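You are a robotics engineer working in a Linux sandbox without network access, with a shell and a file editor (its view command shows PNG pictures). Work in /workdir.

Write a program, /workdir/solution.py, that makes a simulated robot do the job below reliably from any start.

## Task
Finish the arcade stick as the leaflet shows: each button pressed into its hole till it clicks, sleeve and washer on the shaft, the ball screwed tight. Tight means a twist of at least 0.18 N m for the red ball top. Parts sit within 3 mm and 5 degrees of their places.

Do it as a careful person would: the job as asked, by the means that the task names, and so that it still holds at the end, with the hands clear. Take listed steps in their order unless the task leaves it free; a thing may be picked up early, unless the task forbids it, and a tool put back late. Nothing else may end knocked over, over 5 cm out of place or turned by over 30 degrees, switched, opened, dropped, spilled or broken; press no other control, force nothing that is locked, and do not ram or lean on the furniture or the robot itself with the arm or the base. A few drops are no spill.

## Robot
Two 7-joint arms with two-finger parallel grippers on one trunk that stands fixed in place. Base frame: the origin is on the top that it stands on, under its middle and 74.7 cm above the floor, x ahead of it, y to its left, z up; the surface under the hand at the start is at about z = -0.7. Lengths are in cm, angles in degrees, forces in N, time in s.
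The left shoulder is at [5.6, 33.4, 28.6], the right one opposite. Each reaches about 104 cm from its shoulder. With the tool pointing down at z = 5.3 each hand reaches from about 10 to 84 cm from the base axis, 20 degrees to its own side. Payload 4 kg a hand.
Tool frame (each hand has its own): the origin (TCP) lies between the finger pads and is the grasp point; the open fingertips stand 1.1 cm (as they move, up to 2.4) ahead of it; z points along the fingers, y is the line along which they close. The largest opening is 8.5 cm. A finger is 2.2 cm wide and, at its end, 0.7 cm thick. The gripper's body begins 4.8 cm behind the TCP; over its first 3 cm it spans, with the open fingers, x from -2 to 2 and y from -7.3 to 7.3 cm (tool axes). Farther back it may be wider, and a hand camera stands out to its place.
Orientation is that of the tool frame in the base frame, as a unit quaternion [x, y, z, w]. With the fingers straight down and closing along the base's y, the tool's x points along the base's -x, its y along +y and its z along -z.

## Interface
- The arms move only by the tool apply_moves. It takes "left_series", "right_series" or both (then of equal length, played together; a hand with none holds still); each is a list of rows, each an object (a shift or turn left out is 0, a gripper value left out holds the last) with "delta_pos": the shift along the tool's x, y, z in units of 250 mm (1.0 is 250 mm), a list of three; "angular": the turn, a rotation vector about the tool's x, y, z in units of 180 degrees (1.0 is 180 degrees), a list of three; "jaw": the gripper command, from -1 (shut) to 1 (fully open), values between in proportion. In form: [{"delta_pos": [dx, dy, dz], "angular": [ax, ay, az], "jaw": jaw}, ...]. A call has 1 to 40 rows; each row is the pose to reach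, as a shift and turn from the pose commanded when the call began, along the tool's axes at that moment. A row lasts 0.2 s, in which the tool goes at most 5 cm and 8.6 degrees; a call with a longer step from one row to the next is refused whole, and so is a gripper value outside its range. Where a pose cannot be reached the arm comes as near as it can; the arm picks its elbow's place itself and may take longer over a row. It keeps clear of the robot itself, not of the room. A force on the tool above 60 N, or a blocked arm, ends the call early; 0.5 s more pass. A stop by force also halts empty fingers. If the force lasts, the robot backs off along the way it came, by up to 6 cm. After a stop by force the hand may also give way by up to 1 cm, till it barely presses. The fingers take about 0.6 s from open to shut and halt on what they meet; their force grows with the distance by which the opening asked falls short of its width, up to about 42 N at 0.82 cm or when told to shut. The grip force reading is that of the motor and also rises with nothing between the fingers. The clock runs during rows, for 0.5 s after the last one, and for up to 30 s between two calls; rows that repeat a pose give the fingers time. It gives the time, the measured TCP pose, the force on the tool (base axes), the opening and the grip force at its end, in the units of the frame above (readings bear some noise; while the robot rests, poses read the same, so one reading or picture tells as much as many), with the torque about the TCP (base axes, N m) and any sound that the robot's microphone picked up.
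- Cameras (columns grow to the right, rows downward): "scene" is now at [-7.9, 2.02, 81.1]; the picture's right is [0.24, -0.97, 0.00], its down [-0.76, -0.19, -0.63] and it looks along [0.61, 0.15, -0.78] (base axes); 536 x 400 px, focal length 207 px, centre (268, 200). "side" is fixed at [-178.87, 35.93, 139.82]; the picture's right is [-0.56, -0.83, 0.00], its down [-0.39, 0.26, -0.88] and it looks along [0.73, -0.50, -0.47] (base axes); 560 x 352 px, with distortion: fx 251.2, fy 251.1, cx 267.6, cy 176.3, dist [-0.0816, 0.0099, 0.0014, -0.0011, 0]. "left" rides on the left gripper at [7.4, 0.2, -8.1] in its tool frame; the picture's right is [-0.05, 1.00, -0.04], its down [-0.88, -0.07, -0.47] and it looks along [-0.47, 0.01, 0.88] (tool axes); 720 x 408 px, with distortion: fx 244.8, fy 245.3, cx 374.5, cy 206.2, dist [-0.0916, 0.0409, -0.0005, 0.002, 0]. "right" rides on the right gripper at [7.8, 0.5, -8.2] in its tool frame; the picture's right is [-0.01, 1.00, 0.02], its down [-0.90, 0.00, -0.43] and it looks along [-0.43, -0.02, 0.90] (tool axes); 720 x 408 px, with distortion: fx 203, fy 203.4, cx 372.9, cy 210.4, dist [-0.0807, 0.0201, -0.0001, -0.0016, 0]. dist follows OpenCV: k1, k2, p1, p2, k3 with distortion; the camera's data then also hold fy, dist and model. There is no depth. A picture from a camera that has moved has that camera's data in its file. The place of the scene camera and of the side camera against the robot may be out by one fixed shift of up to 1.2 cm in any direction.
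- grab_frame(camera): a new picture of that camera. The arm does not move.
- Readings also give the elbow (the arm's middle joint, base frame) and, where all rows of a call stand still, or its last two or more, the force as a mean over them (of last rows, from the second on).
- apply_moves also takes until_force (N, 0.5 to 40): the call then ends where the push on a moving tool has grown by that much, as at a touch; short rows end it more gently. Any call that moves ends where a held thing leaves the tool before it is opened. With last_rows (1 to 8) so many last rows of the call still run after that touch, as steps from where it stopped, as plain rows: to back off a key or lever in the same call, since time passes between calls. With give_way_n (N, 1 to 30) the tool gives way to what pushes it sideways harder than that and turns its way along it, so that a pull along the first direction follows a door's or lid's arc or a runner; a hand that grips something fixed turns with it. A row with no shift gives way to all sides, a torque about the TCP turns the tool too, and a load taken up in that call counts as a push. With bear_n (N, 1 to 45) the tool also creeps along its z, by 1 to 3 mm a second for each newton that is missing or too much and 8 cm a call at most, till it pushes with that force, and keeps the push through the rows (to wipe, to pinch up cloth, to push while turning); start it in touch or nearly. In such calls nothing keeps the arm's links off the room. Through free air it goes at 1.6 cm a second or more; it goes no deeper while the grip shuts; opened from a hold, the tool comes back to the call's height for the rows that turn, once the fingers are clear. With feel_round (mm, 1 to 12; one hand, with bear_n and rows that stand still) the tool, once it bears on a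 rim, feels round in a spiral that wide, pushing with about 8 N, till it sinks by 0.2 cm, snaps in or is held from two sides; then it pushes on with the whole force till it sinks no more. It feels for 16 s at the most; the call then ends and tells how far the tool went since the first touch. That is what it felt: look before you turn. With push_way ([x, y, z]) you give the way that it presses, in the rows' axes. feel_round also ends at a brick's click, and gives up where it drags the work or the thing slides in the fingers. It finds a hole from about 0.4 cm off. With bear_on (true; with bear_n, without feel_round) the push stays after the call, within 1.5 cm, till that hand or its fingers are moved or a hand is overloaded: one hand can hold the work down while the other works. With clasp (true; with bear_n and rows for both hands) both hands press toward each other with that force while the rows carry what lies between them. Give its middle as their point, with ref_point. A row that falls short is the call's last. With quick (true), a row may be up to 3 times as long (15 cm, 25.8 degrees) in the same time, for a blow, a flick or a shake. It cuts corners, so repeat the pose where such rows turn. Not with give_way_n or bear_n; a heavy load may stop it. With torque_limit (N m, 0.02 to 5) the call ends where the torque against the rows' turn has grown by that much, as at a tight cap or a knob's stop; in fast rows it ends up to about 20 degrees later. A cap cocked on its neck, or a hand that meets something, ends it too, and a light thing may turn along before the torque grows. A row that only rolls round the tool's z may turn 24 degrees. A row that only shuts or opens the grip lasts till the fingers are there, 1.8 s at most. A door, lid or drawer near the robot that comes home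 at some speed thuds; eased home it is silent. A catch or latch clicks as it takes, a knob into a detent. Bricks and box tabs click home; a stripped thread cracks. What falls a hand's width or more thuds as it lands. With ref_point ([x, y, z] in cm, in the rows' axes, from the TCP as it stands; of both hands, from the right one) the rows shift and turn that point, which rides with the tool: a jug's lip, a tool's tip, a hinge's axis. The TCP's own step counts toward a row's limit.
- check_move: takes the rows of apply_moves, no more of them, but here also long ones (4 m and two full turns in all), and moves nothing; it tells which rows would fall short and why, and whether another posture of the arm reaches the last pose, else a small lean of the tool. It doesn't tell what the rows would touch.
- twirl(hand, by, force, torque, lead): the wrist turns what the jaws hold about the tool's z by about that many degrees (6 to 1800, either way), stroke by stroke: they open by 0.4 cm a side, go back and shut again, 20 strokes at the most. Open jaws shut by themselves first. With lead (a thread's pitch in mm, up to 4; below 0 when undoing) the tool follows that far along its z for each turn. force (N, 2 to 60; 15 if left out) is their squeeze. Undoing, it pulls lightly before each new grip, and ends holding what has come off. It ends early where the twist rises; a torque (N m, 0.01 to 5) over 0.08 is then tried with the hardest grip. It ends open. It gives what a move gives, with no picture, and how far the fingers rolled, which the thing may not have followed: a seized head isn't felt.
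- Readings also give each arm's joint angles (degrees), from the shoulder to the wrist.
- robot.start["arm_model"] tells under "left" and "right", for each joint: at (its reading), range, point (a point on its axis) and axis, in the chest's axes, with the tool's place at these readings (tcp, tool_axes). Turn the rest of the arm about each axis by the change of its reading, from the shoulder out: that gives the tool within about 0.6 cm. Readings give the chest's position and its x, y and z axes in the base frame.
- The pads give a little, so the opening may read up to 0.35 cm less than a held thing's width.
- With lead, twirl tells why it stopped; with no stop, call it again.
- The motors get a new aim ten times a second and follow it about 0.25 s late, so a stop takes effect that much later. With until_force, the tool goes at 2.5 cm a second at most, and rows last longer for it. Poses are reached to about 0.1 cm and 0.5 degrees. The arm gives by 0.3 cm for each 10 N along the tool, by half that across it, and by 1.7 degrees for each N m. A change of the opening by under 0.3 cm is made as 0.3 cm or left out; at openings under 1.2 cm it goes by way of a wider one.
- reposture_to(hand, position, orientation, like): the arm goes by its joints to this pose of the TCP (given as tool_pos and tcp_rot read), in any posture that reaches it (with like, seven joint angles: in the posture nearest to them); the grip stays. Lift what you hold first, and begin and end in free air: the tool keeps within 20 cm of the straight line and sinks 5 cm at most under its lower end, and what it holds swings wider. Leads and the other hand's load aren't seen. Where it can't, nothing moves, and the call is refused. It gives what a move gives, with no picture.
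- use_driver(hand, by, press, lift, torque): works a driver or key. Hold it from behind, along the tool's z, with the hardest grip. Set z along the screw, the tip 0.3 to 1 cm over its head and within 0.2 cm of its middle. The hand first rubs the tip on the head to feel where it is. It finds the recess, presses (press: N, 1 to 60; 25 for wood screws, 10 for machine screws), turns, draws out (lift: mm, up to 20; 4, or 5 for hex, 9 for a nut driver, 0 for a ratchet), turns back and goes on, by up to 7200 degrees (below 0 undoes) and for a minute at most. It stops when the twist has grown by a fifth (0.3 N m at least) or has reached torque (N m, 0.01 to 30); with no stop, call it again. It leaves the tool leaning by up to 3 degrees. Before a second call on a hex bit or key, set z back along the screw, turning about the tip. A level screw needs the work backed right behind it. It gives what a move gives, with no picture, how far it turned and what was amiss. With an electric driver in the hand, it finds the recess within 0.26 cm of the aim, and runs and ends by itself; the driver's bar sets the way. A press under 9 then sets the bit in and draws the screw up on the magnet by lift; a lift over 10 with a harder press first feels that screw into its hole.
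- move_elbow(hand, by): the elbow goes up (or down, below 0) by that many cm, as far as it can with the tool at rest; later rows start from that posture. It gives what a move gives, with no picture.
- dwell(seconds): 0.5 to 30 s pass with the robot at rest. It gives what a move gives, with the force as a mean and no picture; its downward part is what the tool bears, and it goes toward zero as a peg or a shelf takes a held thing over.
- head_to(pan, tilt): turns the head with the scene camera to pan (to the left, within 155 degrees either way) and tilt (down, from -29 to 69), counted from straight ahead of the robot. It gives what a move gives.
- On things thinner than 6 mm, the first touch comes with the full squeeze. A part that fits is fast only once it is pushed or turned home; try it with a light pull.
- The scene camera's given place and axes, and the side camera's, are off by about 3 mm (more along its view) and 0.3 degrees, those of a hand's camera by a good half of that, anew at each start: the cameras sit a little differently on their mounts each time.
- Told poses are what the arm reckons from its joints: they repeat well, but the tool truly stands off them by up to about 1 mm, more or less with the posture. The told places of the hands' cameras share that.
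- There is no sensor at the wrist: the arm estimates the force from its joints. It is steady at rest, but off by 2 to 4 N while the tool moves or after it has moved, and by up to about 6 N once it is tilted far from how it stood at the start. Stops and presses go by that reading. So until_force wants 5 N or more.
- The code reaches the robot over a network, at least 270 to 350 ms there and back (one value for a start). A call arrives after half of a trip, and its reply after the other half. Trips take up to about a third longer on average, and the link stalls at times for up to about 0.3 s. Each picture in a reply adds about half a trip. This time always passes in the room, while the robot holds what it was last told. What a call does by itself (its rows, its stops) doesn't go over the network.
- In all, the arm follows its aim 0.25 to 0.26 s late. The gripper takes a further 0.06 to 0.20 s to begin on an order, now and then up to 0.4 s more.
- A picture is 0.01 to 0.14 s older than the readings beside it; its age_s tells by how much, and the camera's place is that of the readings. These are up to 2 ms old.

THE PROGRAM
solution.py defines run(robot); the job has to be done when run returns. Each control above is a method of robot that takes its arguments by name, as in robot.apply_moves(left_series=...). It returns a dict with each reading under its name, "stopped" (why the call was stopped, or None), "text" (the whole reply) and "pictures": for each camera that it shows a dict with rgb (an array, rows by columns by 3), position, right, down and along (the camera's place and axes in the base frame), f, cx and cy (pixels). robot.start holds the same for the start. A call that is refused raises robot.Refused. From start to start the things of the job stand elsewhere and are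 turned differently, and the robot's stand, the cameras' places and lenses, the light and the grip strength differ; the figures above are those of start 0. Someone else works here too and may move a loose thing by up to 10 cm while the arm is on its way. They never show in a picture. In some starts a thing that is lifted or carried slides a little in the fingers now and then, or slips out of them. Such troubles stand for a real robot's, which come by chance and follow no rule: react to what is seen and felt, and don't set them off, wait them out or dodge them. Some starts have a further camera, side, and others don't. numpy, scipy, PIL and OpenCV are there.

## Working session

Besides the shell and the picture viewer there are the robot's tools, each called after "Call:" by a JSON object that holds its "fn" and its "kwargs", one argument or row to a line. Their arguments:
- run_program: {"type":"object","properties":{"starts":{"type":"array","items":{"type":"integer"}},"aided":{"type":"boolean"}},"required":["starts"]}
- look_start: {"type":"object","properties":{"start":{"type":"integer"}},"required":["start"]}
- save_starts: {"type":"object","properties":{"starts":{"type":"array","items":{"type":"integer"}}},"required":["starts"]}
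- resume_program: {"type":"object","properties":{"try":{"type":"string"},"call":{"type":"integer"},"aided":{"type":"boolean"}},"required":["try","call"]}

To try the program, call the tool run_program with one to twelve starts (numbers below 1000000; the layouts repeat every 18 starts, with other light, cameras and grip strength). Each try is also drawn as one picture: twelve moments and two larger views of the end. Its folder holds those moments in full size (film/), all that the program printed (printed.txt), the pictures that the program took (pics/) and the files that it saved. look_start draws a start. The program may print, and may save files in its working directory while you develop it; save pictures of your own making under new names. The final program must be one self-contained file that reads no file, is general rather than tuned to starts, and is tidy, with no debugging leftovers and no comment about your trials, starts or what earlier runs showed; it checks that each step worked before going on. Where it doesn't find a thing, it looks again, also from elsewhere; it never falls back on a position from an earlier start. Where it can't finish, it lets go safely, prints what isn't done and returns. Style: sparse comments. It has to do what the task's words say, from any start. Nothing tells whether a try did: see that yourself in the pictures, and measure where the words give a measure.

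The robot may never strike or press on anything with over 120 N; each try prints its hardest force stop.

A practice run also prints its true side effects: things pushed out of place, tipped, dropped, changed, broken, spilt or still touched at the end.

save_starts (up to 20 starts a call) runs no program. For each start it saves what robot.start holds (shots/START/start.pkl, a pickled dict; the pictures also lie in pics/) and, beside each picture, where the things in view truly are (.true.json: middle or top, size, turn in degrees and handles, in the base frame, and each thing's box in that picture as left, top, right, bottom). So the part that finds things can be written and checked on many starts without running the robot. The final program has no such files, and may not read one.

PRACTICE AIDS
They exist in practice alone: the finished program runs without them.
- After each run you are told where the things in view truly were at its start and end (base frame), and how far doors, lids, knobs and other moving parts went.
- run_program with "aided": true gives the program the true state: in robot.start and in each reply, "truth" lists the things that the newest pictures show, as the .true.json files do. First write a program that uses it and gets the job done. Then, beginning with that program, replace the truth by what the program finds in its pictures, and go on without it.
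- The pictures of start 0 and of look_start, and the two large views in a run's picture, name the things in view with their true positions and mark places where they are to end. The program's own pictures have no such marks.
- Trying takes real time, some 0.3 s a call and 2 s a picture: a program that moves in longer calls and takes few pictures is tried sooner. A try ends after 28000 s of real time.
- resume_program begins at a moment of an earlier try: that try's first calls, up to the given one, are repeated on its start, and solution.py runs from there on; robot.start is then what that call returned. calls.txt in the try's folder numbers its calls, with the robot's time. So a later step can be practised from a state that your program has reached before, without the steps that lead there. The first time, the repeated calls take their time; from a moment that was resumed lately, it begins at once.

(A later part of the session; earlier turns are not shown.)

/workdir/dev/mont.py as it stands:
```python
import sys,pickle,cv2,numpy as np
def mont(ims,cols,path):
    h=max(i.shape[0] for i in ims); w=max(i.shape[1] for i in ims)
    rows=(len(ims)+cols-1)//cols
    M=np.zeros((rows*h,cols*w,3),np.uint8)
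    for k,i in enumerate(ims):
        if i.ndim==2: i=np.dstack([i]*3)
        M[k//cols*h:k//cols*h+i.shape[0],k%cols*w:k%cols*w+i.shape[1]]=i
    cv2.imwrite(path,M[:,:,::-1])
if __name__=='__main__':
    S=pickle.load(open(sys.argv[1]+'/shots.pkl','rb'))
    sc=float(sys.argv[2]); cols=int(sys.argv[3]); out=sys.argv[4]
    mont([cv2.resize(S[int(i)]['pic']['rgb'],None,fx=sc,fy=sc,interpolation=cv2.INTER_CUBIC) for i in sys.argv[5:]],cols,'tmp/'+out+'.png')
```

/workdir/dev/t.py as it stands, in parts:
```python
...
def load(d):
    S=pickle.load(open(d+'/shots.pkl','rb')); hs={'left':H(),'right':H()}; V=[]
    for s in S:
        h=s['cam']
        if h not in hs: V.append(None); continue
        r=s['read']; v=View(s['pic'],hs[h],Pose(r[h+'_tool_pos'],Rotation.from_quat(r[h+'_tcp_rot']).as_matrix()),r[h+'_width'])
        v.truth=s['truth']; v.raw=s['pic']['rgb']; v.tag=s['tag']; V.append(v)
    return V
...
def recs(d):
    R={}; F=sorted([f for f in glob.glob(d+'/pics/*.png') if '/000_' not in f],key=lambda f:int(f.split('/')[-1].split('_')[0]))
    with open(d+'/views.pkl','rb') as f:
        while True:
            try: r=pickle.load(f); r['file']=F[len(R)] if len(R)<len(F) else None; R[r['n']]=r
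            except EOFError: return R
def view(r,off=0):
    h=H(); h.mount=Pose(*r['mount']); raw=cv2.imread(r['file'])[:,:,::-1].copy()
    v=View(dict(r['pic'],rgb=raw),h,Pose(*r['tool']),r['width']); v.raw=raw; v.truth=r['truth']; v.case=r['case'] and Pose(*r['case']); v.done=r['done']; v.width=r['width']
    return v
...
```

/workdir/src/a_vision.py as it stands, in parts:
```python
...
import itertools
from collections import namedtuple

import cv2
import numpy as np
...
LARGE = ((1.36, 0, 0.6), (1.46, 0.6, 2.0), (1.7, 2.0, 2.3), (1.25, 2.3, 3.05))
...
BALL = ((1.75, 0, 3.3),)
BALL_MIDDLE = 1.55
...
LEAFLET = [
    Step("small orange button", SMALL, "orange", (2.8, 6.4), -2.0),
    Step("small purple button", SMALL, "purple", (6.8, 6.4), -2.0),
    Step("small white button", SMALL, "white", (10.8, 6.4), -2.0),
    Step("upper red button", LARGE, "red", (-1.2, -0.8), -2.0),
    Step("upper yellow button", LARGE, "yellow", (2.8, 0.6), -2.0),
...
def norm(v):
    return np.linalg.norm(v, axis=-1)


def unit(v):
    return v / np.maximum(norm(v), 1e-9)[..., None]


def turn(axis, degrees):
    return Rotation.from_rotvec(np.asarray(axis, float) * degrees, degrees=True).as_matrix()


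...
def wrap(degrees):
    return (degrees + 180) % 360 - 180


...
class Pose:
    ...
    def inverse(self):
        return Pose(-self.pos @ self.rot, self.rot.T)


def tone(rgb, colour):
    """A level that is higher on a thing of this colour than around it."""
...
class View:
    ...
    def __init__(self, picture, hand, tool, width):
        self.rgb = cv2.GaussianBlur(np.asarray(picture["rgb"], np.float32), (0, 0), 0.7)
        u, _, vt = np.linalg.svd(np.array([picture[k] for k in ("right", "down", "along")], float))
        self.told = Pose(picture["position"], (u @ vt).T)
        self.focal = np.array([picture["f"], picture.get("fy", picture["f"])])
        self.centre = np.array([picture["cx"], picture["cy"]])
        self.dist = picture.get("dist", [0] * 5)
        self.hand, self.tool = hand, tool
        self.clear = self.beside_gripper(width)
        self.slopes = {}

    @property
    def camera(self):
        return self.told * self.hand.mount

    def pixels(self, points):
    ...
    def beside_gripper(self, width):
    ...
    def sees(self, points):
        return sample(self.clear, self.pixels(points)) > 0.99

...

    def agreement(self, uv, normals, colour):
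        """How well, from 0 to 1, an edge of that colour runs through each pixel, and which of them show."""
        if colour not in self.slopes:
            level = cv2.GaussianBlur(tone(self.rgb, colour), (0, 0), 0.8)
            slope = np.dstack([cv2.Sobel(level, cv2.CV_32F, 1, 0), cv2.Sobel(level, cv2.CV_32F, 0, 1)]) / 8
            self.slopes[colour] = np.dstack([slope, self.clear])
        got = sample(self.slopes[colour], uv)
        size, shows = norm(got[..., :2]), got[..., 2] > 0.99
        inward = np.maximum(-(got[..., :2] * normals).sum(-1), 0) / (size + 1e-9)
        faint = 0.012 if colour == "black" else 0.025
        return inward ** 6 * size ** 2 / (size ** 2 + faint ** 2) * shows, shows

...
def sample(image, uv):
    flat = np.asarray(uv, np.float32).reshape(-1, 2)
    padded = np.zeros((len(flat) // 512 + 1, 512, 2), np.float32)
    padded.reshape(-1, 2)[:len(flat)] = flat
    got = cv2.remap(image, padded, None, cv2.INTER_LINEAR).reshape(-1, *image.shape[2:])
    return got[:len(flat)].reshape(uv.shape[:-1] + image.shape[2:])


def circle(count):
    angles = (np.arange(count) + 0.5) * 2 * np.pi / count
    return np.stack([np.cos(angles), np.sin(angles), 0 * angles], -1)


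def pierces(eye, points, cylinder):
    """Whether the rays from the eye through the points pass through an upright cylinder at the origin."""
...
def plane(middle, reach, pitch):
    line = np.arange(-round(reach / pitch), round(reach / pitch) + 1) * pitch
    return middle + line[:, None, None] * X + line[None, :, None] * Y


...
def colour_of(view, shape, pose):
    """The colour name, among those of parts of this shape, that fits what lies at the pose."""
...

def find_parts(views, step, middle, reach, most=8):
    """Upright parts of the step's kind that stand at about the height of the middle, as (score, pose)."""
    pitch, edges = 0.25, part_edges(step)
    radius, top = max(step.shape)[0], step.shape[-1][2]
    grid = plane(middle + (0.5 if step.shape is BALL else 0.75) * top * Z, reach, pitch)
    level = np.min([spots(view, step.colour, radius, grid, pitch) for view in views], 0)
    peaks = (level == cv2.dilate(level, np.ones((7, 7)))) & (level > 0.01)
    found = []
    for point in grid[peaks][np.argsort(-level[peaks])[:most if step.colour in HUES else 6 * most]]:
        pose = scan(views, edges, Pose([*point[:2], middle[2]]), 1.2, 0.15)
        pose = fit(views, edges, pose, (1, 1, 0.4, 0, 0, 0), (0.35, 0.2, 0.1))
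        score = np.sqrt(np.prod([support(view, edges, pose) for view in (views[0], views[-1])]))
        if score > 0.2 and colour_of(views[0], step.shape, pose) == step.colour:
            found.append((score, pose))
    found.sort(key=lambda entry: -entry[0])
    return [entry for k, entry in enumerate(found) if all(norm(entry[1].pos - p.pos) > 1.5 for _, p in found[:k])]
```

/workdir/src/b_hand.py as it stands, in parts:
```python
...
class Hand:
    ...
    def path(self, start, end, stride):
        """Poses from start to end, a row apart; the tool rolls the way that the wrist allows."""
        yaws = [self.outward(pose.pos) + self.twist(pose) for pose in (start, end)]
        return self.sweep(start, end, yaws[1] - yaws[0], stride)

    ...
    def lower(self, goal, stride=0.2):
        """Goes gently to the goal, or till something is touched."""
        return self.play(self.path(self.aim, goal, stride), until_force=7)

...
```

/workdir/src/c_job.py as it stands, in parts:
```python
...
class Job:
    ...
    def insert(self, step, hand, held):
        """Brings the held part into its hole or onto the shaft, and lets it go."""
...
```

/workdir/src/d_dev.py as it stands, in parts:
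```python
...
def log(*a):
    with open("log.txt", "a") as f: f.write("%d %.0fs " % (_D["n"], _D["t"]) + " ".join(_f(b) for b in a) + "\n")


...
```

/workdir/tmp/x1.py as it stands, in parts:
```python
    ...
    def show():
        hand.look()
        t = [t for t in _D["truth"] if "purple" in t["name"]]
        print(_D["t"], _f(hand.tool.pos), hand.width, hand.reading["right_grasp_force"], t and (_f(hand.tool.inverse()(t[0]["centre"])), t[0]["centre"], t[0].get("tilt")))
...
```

```bash
cd /workdir && cp -r src src_v1 && python3 - <<'E'
s=open('src/a_vision.py').read()
s=s.replace("from collections import namedtuple\n","from collections import namedtuple\nfrom functools import lru_cache\n")
s=s.replace("""        self.clear = self.beside_gripper(width)
        self.slopes = {}
""","""        self.clear = self.beside_gripper(width)
""")
s=s.replace("""    def agreement(self, uv, normals, colour):
        \"\"\"How well, from 0 to 1, an edge of that colour runs through each pixel, and which of them show.\"\"\"
        if colour not in self.slopes:
            level = cv2.GaussianBlur(tone(self.rgb, colour), (0, 0), 0.8)
            slope = np.dstack([cv2.Sobel(level, cv2.CV_32F, 1, 0), cv2.Sobel(level, cv2.CV_32F, 0, 1)]) / 8
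            self.slopes[colour] = np.dstack([slope, self.clear])
        got = sample(self.slopes[colour], uv)
""","""    @lru_cache(maxsize=12)
    def slopes(self, colour):
        level = cv2.GaussianBlur(tone(self.rgb, colour), (0, 0), 0.8) / 8
        return np.dstack([cv2.Sobel(level, cv2.CV_32F, 1, 0), cv2.Sobel(level, cv2.CV_32F, 0, 1), self.clear])

    def agreement(self, uv, normals, colour):
        \"\"\"How well, from 0 to 1, an edge of that colour runs through each pixel, and which of them show.\"\"\"
        got = sample(self.slopes(colour), uv)
""")
s=s.replace("""def find_parts(views""",'''def has_cap(view, pose):
    """Over 1 where a large button's bright cap stands out from its flange. The ball is shaded smoothly."""
    (radius, _, top), ring = LARGE[-1], circle(36)
    ring = ring[(unit(pose.inverse()(view.camera.pos) - radius * ring - top * Z) * ring).sum(1) > -0.1]
    rim = pose(radius * ring + top * Z)
    outward = unit(np.cross(np.cross(Z, ring) @ pose.rot.T, view.camera.pos - rim))
    lines = rim[:, None] + np.linspace(-0.6, 0.2, 9)[:, None] * outward[:, None]
    level = tone(sample(view.rgb, view.pixels(lines)), "lit")
    fall = level[:, :-3] - level[:, 3:]
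    sudden = fall[:, 3:5].max(1) - 2 * np.maximum(fall[:, 0], 0)
    return (np.median(sudden) + np.percentile(fall[:, 3:].max(1), 30)) / 0.19


def covers(shape, eye, points, margin):
    """Whether the eye sees these points in line with a part, all in the part's frame."""
    if shape is BALL:
        return norm(np.cross(unit(points - eye), BALL_MIDDLE * Z - eye)) < shape[0][0] + margin
    return np.any([pierces(eye, points, np.add(cylinder, (margin, -margin, margin))) for cylinder in shape], 0)


def clutter(view, middle, reach, parts):
    """Points at the height of the middle where the picture shows edges of other things than these parts."""
    grid = plane(middle, reach, 0.1)
    level = cv2.GaussianBlur(np.log(sample(view.rgb, view.pixels(grid)) + 40), (0, 0), 1)
    sharp = np.abs(level - cv2.GaussianBlur(level, (0, 0), 2)).mean(2)
    shows = view.sees(grid)
    for shape, pose in parts:
        local = pose.inverse()
        shows &= ~covers(shape, local(view.camera.pos), local(grid).reshape(-1, 3), 0.1).reshape(shows.shape)
    sharp *= cv2.erode(shows.astype(np.uint8), cv2.getStructuringElement(cv2.MORPH_ELLIPSE, (9, 9)))
    return grid[::3, ::3][cv2.dilate(sharp, np.ones((3, 3)))[::3, ::3] > 0.035]


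def find_parts(views''')
s=s.replace("""        if score > 0.2 and colour_of(views[0], step.shape, pose) == step.colour:
            found.append((score, pose))
""","""        if score > 0.2 and colour_of(views[0], step.shape, pose) == step.colour:
            if step.colour == "red":
                capped = np.mean([has_cap(view, pose) for view in views]) > 1
                score *= 0.55 if capped == (step.shape is BALL) else 1
            found.append((score, pose))
""")
open('src/a_vision.py','w').write(s)
E
cat > tmp/u4.py <<'E'
import sys; sys.path.insert(0,'dev')
from t import *
import re,random
random.seed(2)
ims=[]
for d in ['011_start4','012_start1','012_start3','012_start5','012_start6','012_start11']:
    R=recs('runs/'+d); L=open('runs/'+d+'/log.txt').read().split('===== ')[1:]
    for i in (0,1,5,12,13):
        step=LEAFLET[i]
        k=[int(x) for x in re.findall(r'^(\d+) \d+s above',L[i],re.M)][-1]
        p=Pose([float(x) for x in re.findall(r'near \[(.*?)\]',L[i])[-1].split()])
        v=view(R[k]); C=clutter(v,p.pos+(0 if i==12 else .9)*Z,4.5,[(step.shape,p)])
        sc=2.2
        im=cv2.resize(v.raw,None,fx=sc,fy=sc,interpolation=cv2.INTER_CUBIC)
        for u in v.pixels(C): cv2.circle(im,tuple((u*sc).astype(int)),1,(0,255,255),-1)
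        u=(v.pixels(p.pos+Z)*sc).astype(int); ims.append(cv2.copyMakeBorder(im,120,120,120,120,0)[u[1]:u[1]+240,u[0]:u[0]+240])
mont(ims,6,'tmp/u2.png')
E
python3 tmp/u4.py
```

```text
(no output)
```

View /workdir/tmp/u2.png

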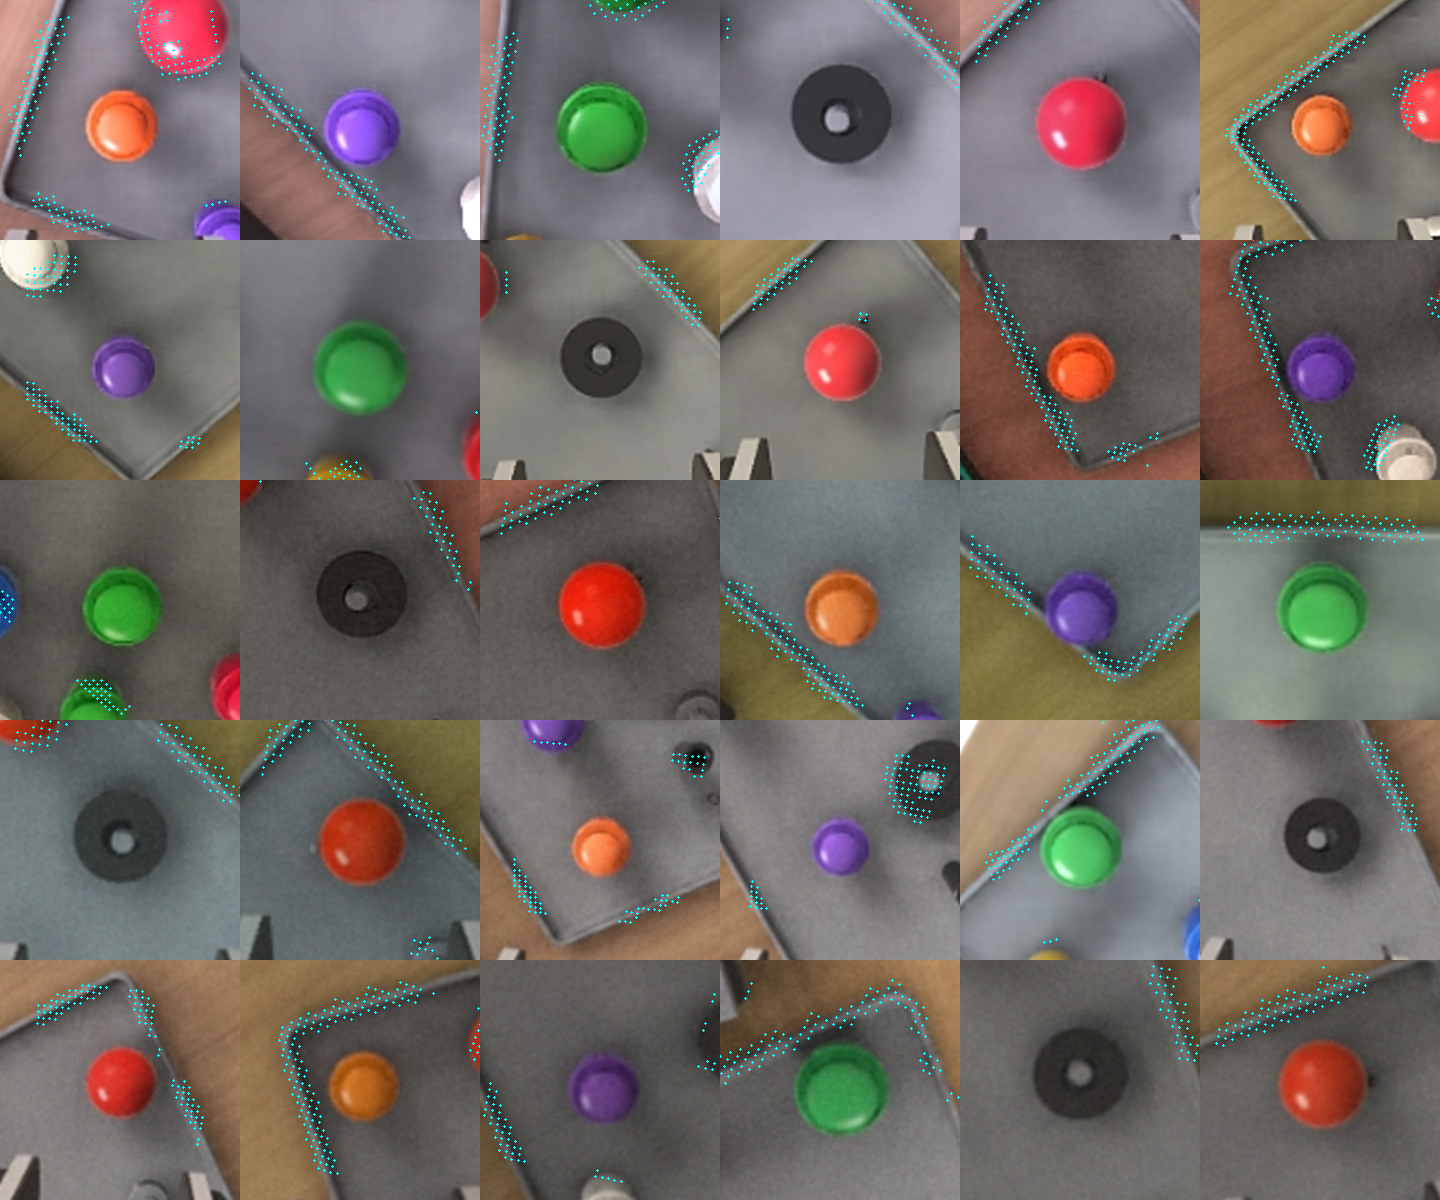

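```bash
cd /workdir && cat > tmp/u5.py <<'E'
import sys; sys.path.insert(0,'dev')
from t import *
import json
for d in sorted(glob.glob('runs/012_*'))+sorted(glob.glob('runs/009_*')):
    T={}
    L=[r['truth'] for n,r in recs(d).items() if n<53] if '012' in d else [s['truth'] for s in pickle.load(open(d+'/shots.pkl','rb'))]
    for tt in L:
        for t in tt or []: T.setdefault(t['name'],t)
    c=T['arcade stick case']; P=Pose(c['centre'],turn(Z,c['yaw'])).inverse()
    print(d[5:],c['centre'][:2],c['yaw'],[(k.split()[-2][:4],P(t['centre'])[:2].round(0).tolist(),round(wrap(t['yaw']-c['yaw']))) for k,t in T.items() if 'tray' in k or 'leaflet' in k or 'shirt' in k.lower()], P([5.6,33.4,0])[:2].round(),P([5.6,-33.4,0])[:2].round())
print({k:t['size'] for k,t in T.items()})
E
python3 tmp/u5.py | cut -c1-900
```

```text
012_start0 [55.6, -3.3] 135.0 [('butt', [28.0, 0.0], 2), ('part', [-27.0, 2.0], -14), ('stic', [-1.0, 32.0], 14)] [61.  9.] [14. 57.]
012_start1 [50.6, -8.2] 133.0 [('butt', [28.0, -3.0], 3), ('stic', [0.0, 27.0], -5), ('part', [-27.0, -6.0], 7)] [61.  5.] [12. 50.]
012_start10 [56.0, -4.2] -123.0 [('butt', [-5.0, -29.0], -97), ('stic', [33.0, -11.0], -103), ('part', [9.0, 28.0], -104)] [ -4. -63.] [ 52. -26.]Traceback (most recent call last):
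  File "/workdir/tmp/u5.py", line 10, in <module>
    print(d[5:],c['centre'][:2],c['yaw'],[(k.split()[-2][:4],P(t['centre'])[:2].round(0).tolist(),round(wrap(t['yaw']-c['yaw']))) for k,t in T.items() if 'tray' in k or 'leaflet' in k or 'shirt' in k.lower()], P([5.6,33.4,0])[:2].round(),P([5.6,-33.4,0])[:2].round())
                                                                                                             ~^^^^^^^
KeyError: 'yaw'
```

```bash
cd /workdir && sed -i "s/wrap(t\['yaw'\]-c/wrap(t.get('yaw',0)-c/" tmp/u5.py && python3 tmp/u5.py | cut -c1-700 | sed 's/\.0//g'
```

```text
012_start0 [55.6, -3.3] 135 [('butt', [28, 0], 2), ('part', [-27, 2], -14), ('stic', [-1, 32], 14)] [61.  9.] [14. 57.]
012_start1 [50.6, -8.2] 133 [('butt', [28, -3], 3), ('stic', [0, 27], -5), ('part', [-27, -6], 7)] [61.  5.] [12. 50.]
012_start10 [56, -4.2] -123 [('butt', [-5, -29], -97), ('stic', [33, -11], -103), ('part', [9, 28], -104)] [ -4. -63.] [ 52. -26.]
012_start11 [42.5, -0.2] 133 [('butt', [26, 2], 8), ('teal', [-58, 5], -133), ('part', [-28, -6], -10), ('stic', [-3, 28], 20)] [50.  4.] [ 1. 50.]
012_start19 [50.6, -8.2] 133 [('butt', [28, -3], 3), ('part', [-27, -6], 7), ('stic', [0, 27], -5)] [61.  5.] [12. 50.]
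012_start2 [56.9, -10.5] 132 [('butt', [29, 2], -9), ('part', [-26, 5], -13), ('stic', [6, 33], -3)] [67.  9.] [17. 53.]
012_start3 [50.6, -4] 41 [('butt', [-2, 28], 95), ('part', [-3, -23], 87)] [-9. 58.] [-53.   7.]
012_start5 [54.5, -1.8] -34 [('butt', [-26, 1], 173), ('stic', [-4, -30], 177), ('part', [27, -7], -179)] [-60.   2.] [-23. -54.]
012_start6 [55.5, -9.1] -133 [('butt', [-6, -29], -112), ('part', [6, 27], -105), ('stic', [29, -8], -96)] [  3. -65.] [ 52. -20.]
012_start7 [45.6, -5.4] 139 [('butt', [25, -6], -5), ('part', [-29, -2], 7), ('stic', [1, 26], -6)] [56. -3.] [12. 47.]
012_start8 [56.1, 3.6] 140 [('butt', [25, 8], 3), ('part', [-30, 6], -17)] [58. 10.] [15. 61.]
012_start9 [48.6, 9.4] 141 [('butt', [28, 6], -7), ('stic', [2, 38], -7), ('teal', [-57, 24], -141), ('part', [-29, 8], -21)] [49.  8.] [ 6. 60.]
009_start10 [56, -4.2] -123 [('butt', [-5, -29], -97), ('stic', [33, -11], -103), ('part', [9, 28], -104), ('teal', [33, 49], 123)] [ -4. -63.] [ 52. -26.]
009_start11 [42.5, -0.2] 133 [('stic', [-3, 28], 20), ('butt', [26, 2], 8), ('part', [-28, -6], -10)] [50.  4.] [ 1. 50.]
009_start17 [45, -0.9] 135 [('butt', [26, 1], 3), ('stic', [3, 28], 6), ('part', [-29, 0], 10)] [52.  4.] [ 5. 51.]
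009_start18 [55.6, -3.3] 135 [('stic', [-1, 32], 14), ('butt', [28, 0], 2), ('part', [-27, 2], -14)] [61.  9.] [14. 57.]
009_start19 [50.6, -8.2] 133 [('stic', [0, 27], -5), ('butt', [28, -3], 3), ('part', [-27, -6], 7)] [61.  5.] [12. 50.]
009_start20 [56.9, -10.5] 132 [('stic', [6, 33], -3), ('butt', [29, 2], -9), ('part', [-26, 5], -13)] [67.  9.] [17. 53.]
009_start21 [50.6, -4.1] 41 [('stic', [-32, 3], 82), ('butt', [-1, 28], 95), ('part', [-3, -23], 87), ('teal', [-19, -54], -41)] [-9. 58.] [-53.   7.]
009_start24 [55.5, -9.1] -133 [('stic', [29, -8], -96), ('butt', [-6, -29], -112), ('part', [6, 27], -105)] [  3. -65.] [ 52. -20.]
009_start25 [45.6, -5.4] 139 [('stic', [1, 26], -6), ('butt', [25, -6], -5), ('part', [-29, -2], 7)] [56. -3.] [12. 47.]
009_start26 [56.1, 3.6] 140 [('butt', [25, 8], 3), ('part', [-30, 6], -17)] [58. 10.] [15. 61.]
009_start5 [54.5, -1.8] -34 [('stic', [-4, -30], 177), ('butt', [-26, 1], 173), ('part', [27, -7], -179)] [-60.   2.] [-23. -54.]
009_start9 [48.6, 9.4] 141 [('stic', [2, 38], -7), ('butt', [28, 6], -7), ('part', [-29, 8], -21), ('teal', [-57, 24], -141)] [49.  8.] [ 6. 60.]Traceback (most recent call last):
  File "/workdir/tmp/u5.py", line 11, in <module>
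    print({k:t['size'] for k,t in T.items()})
             ~^^^^^^^^
KeyError: 'size'
```

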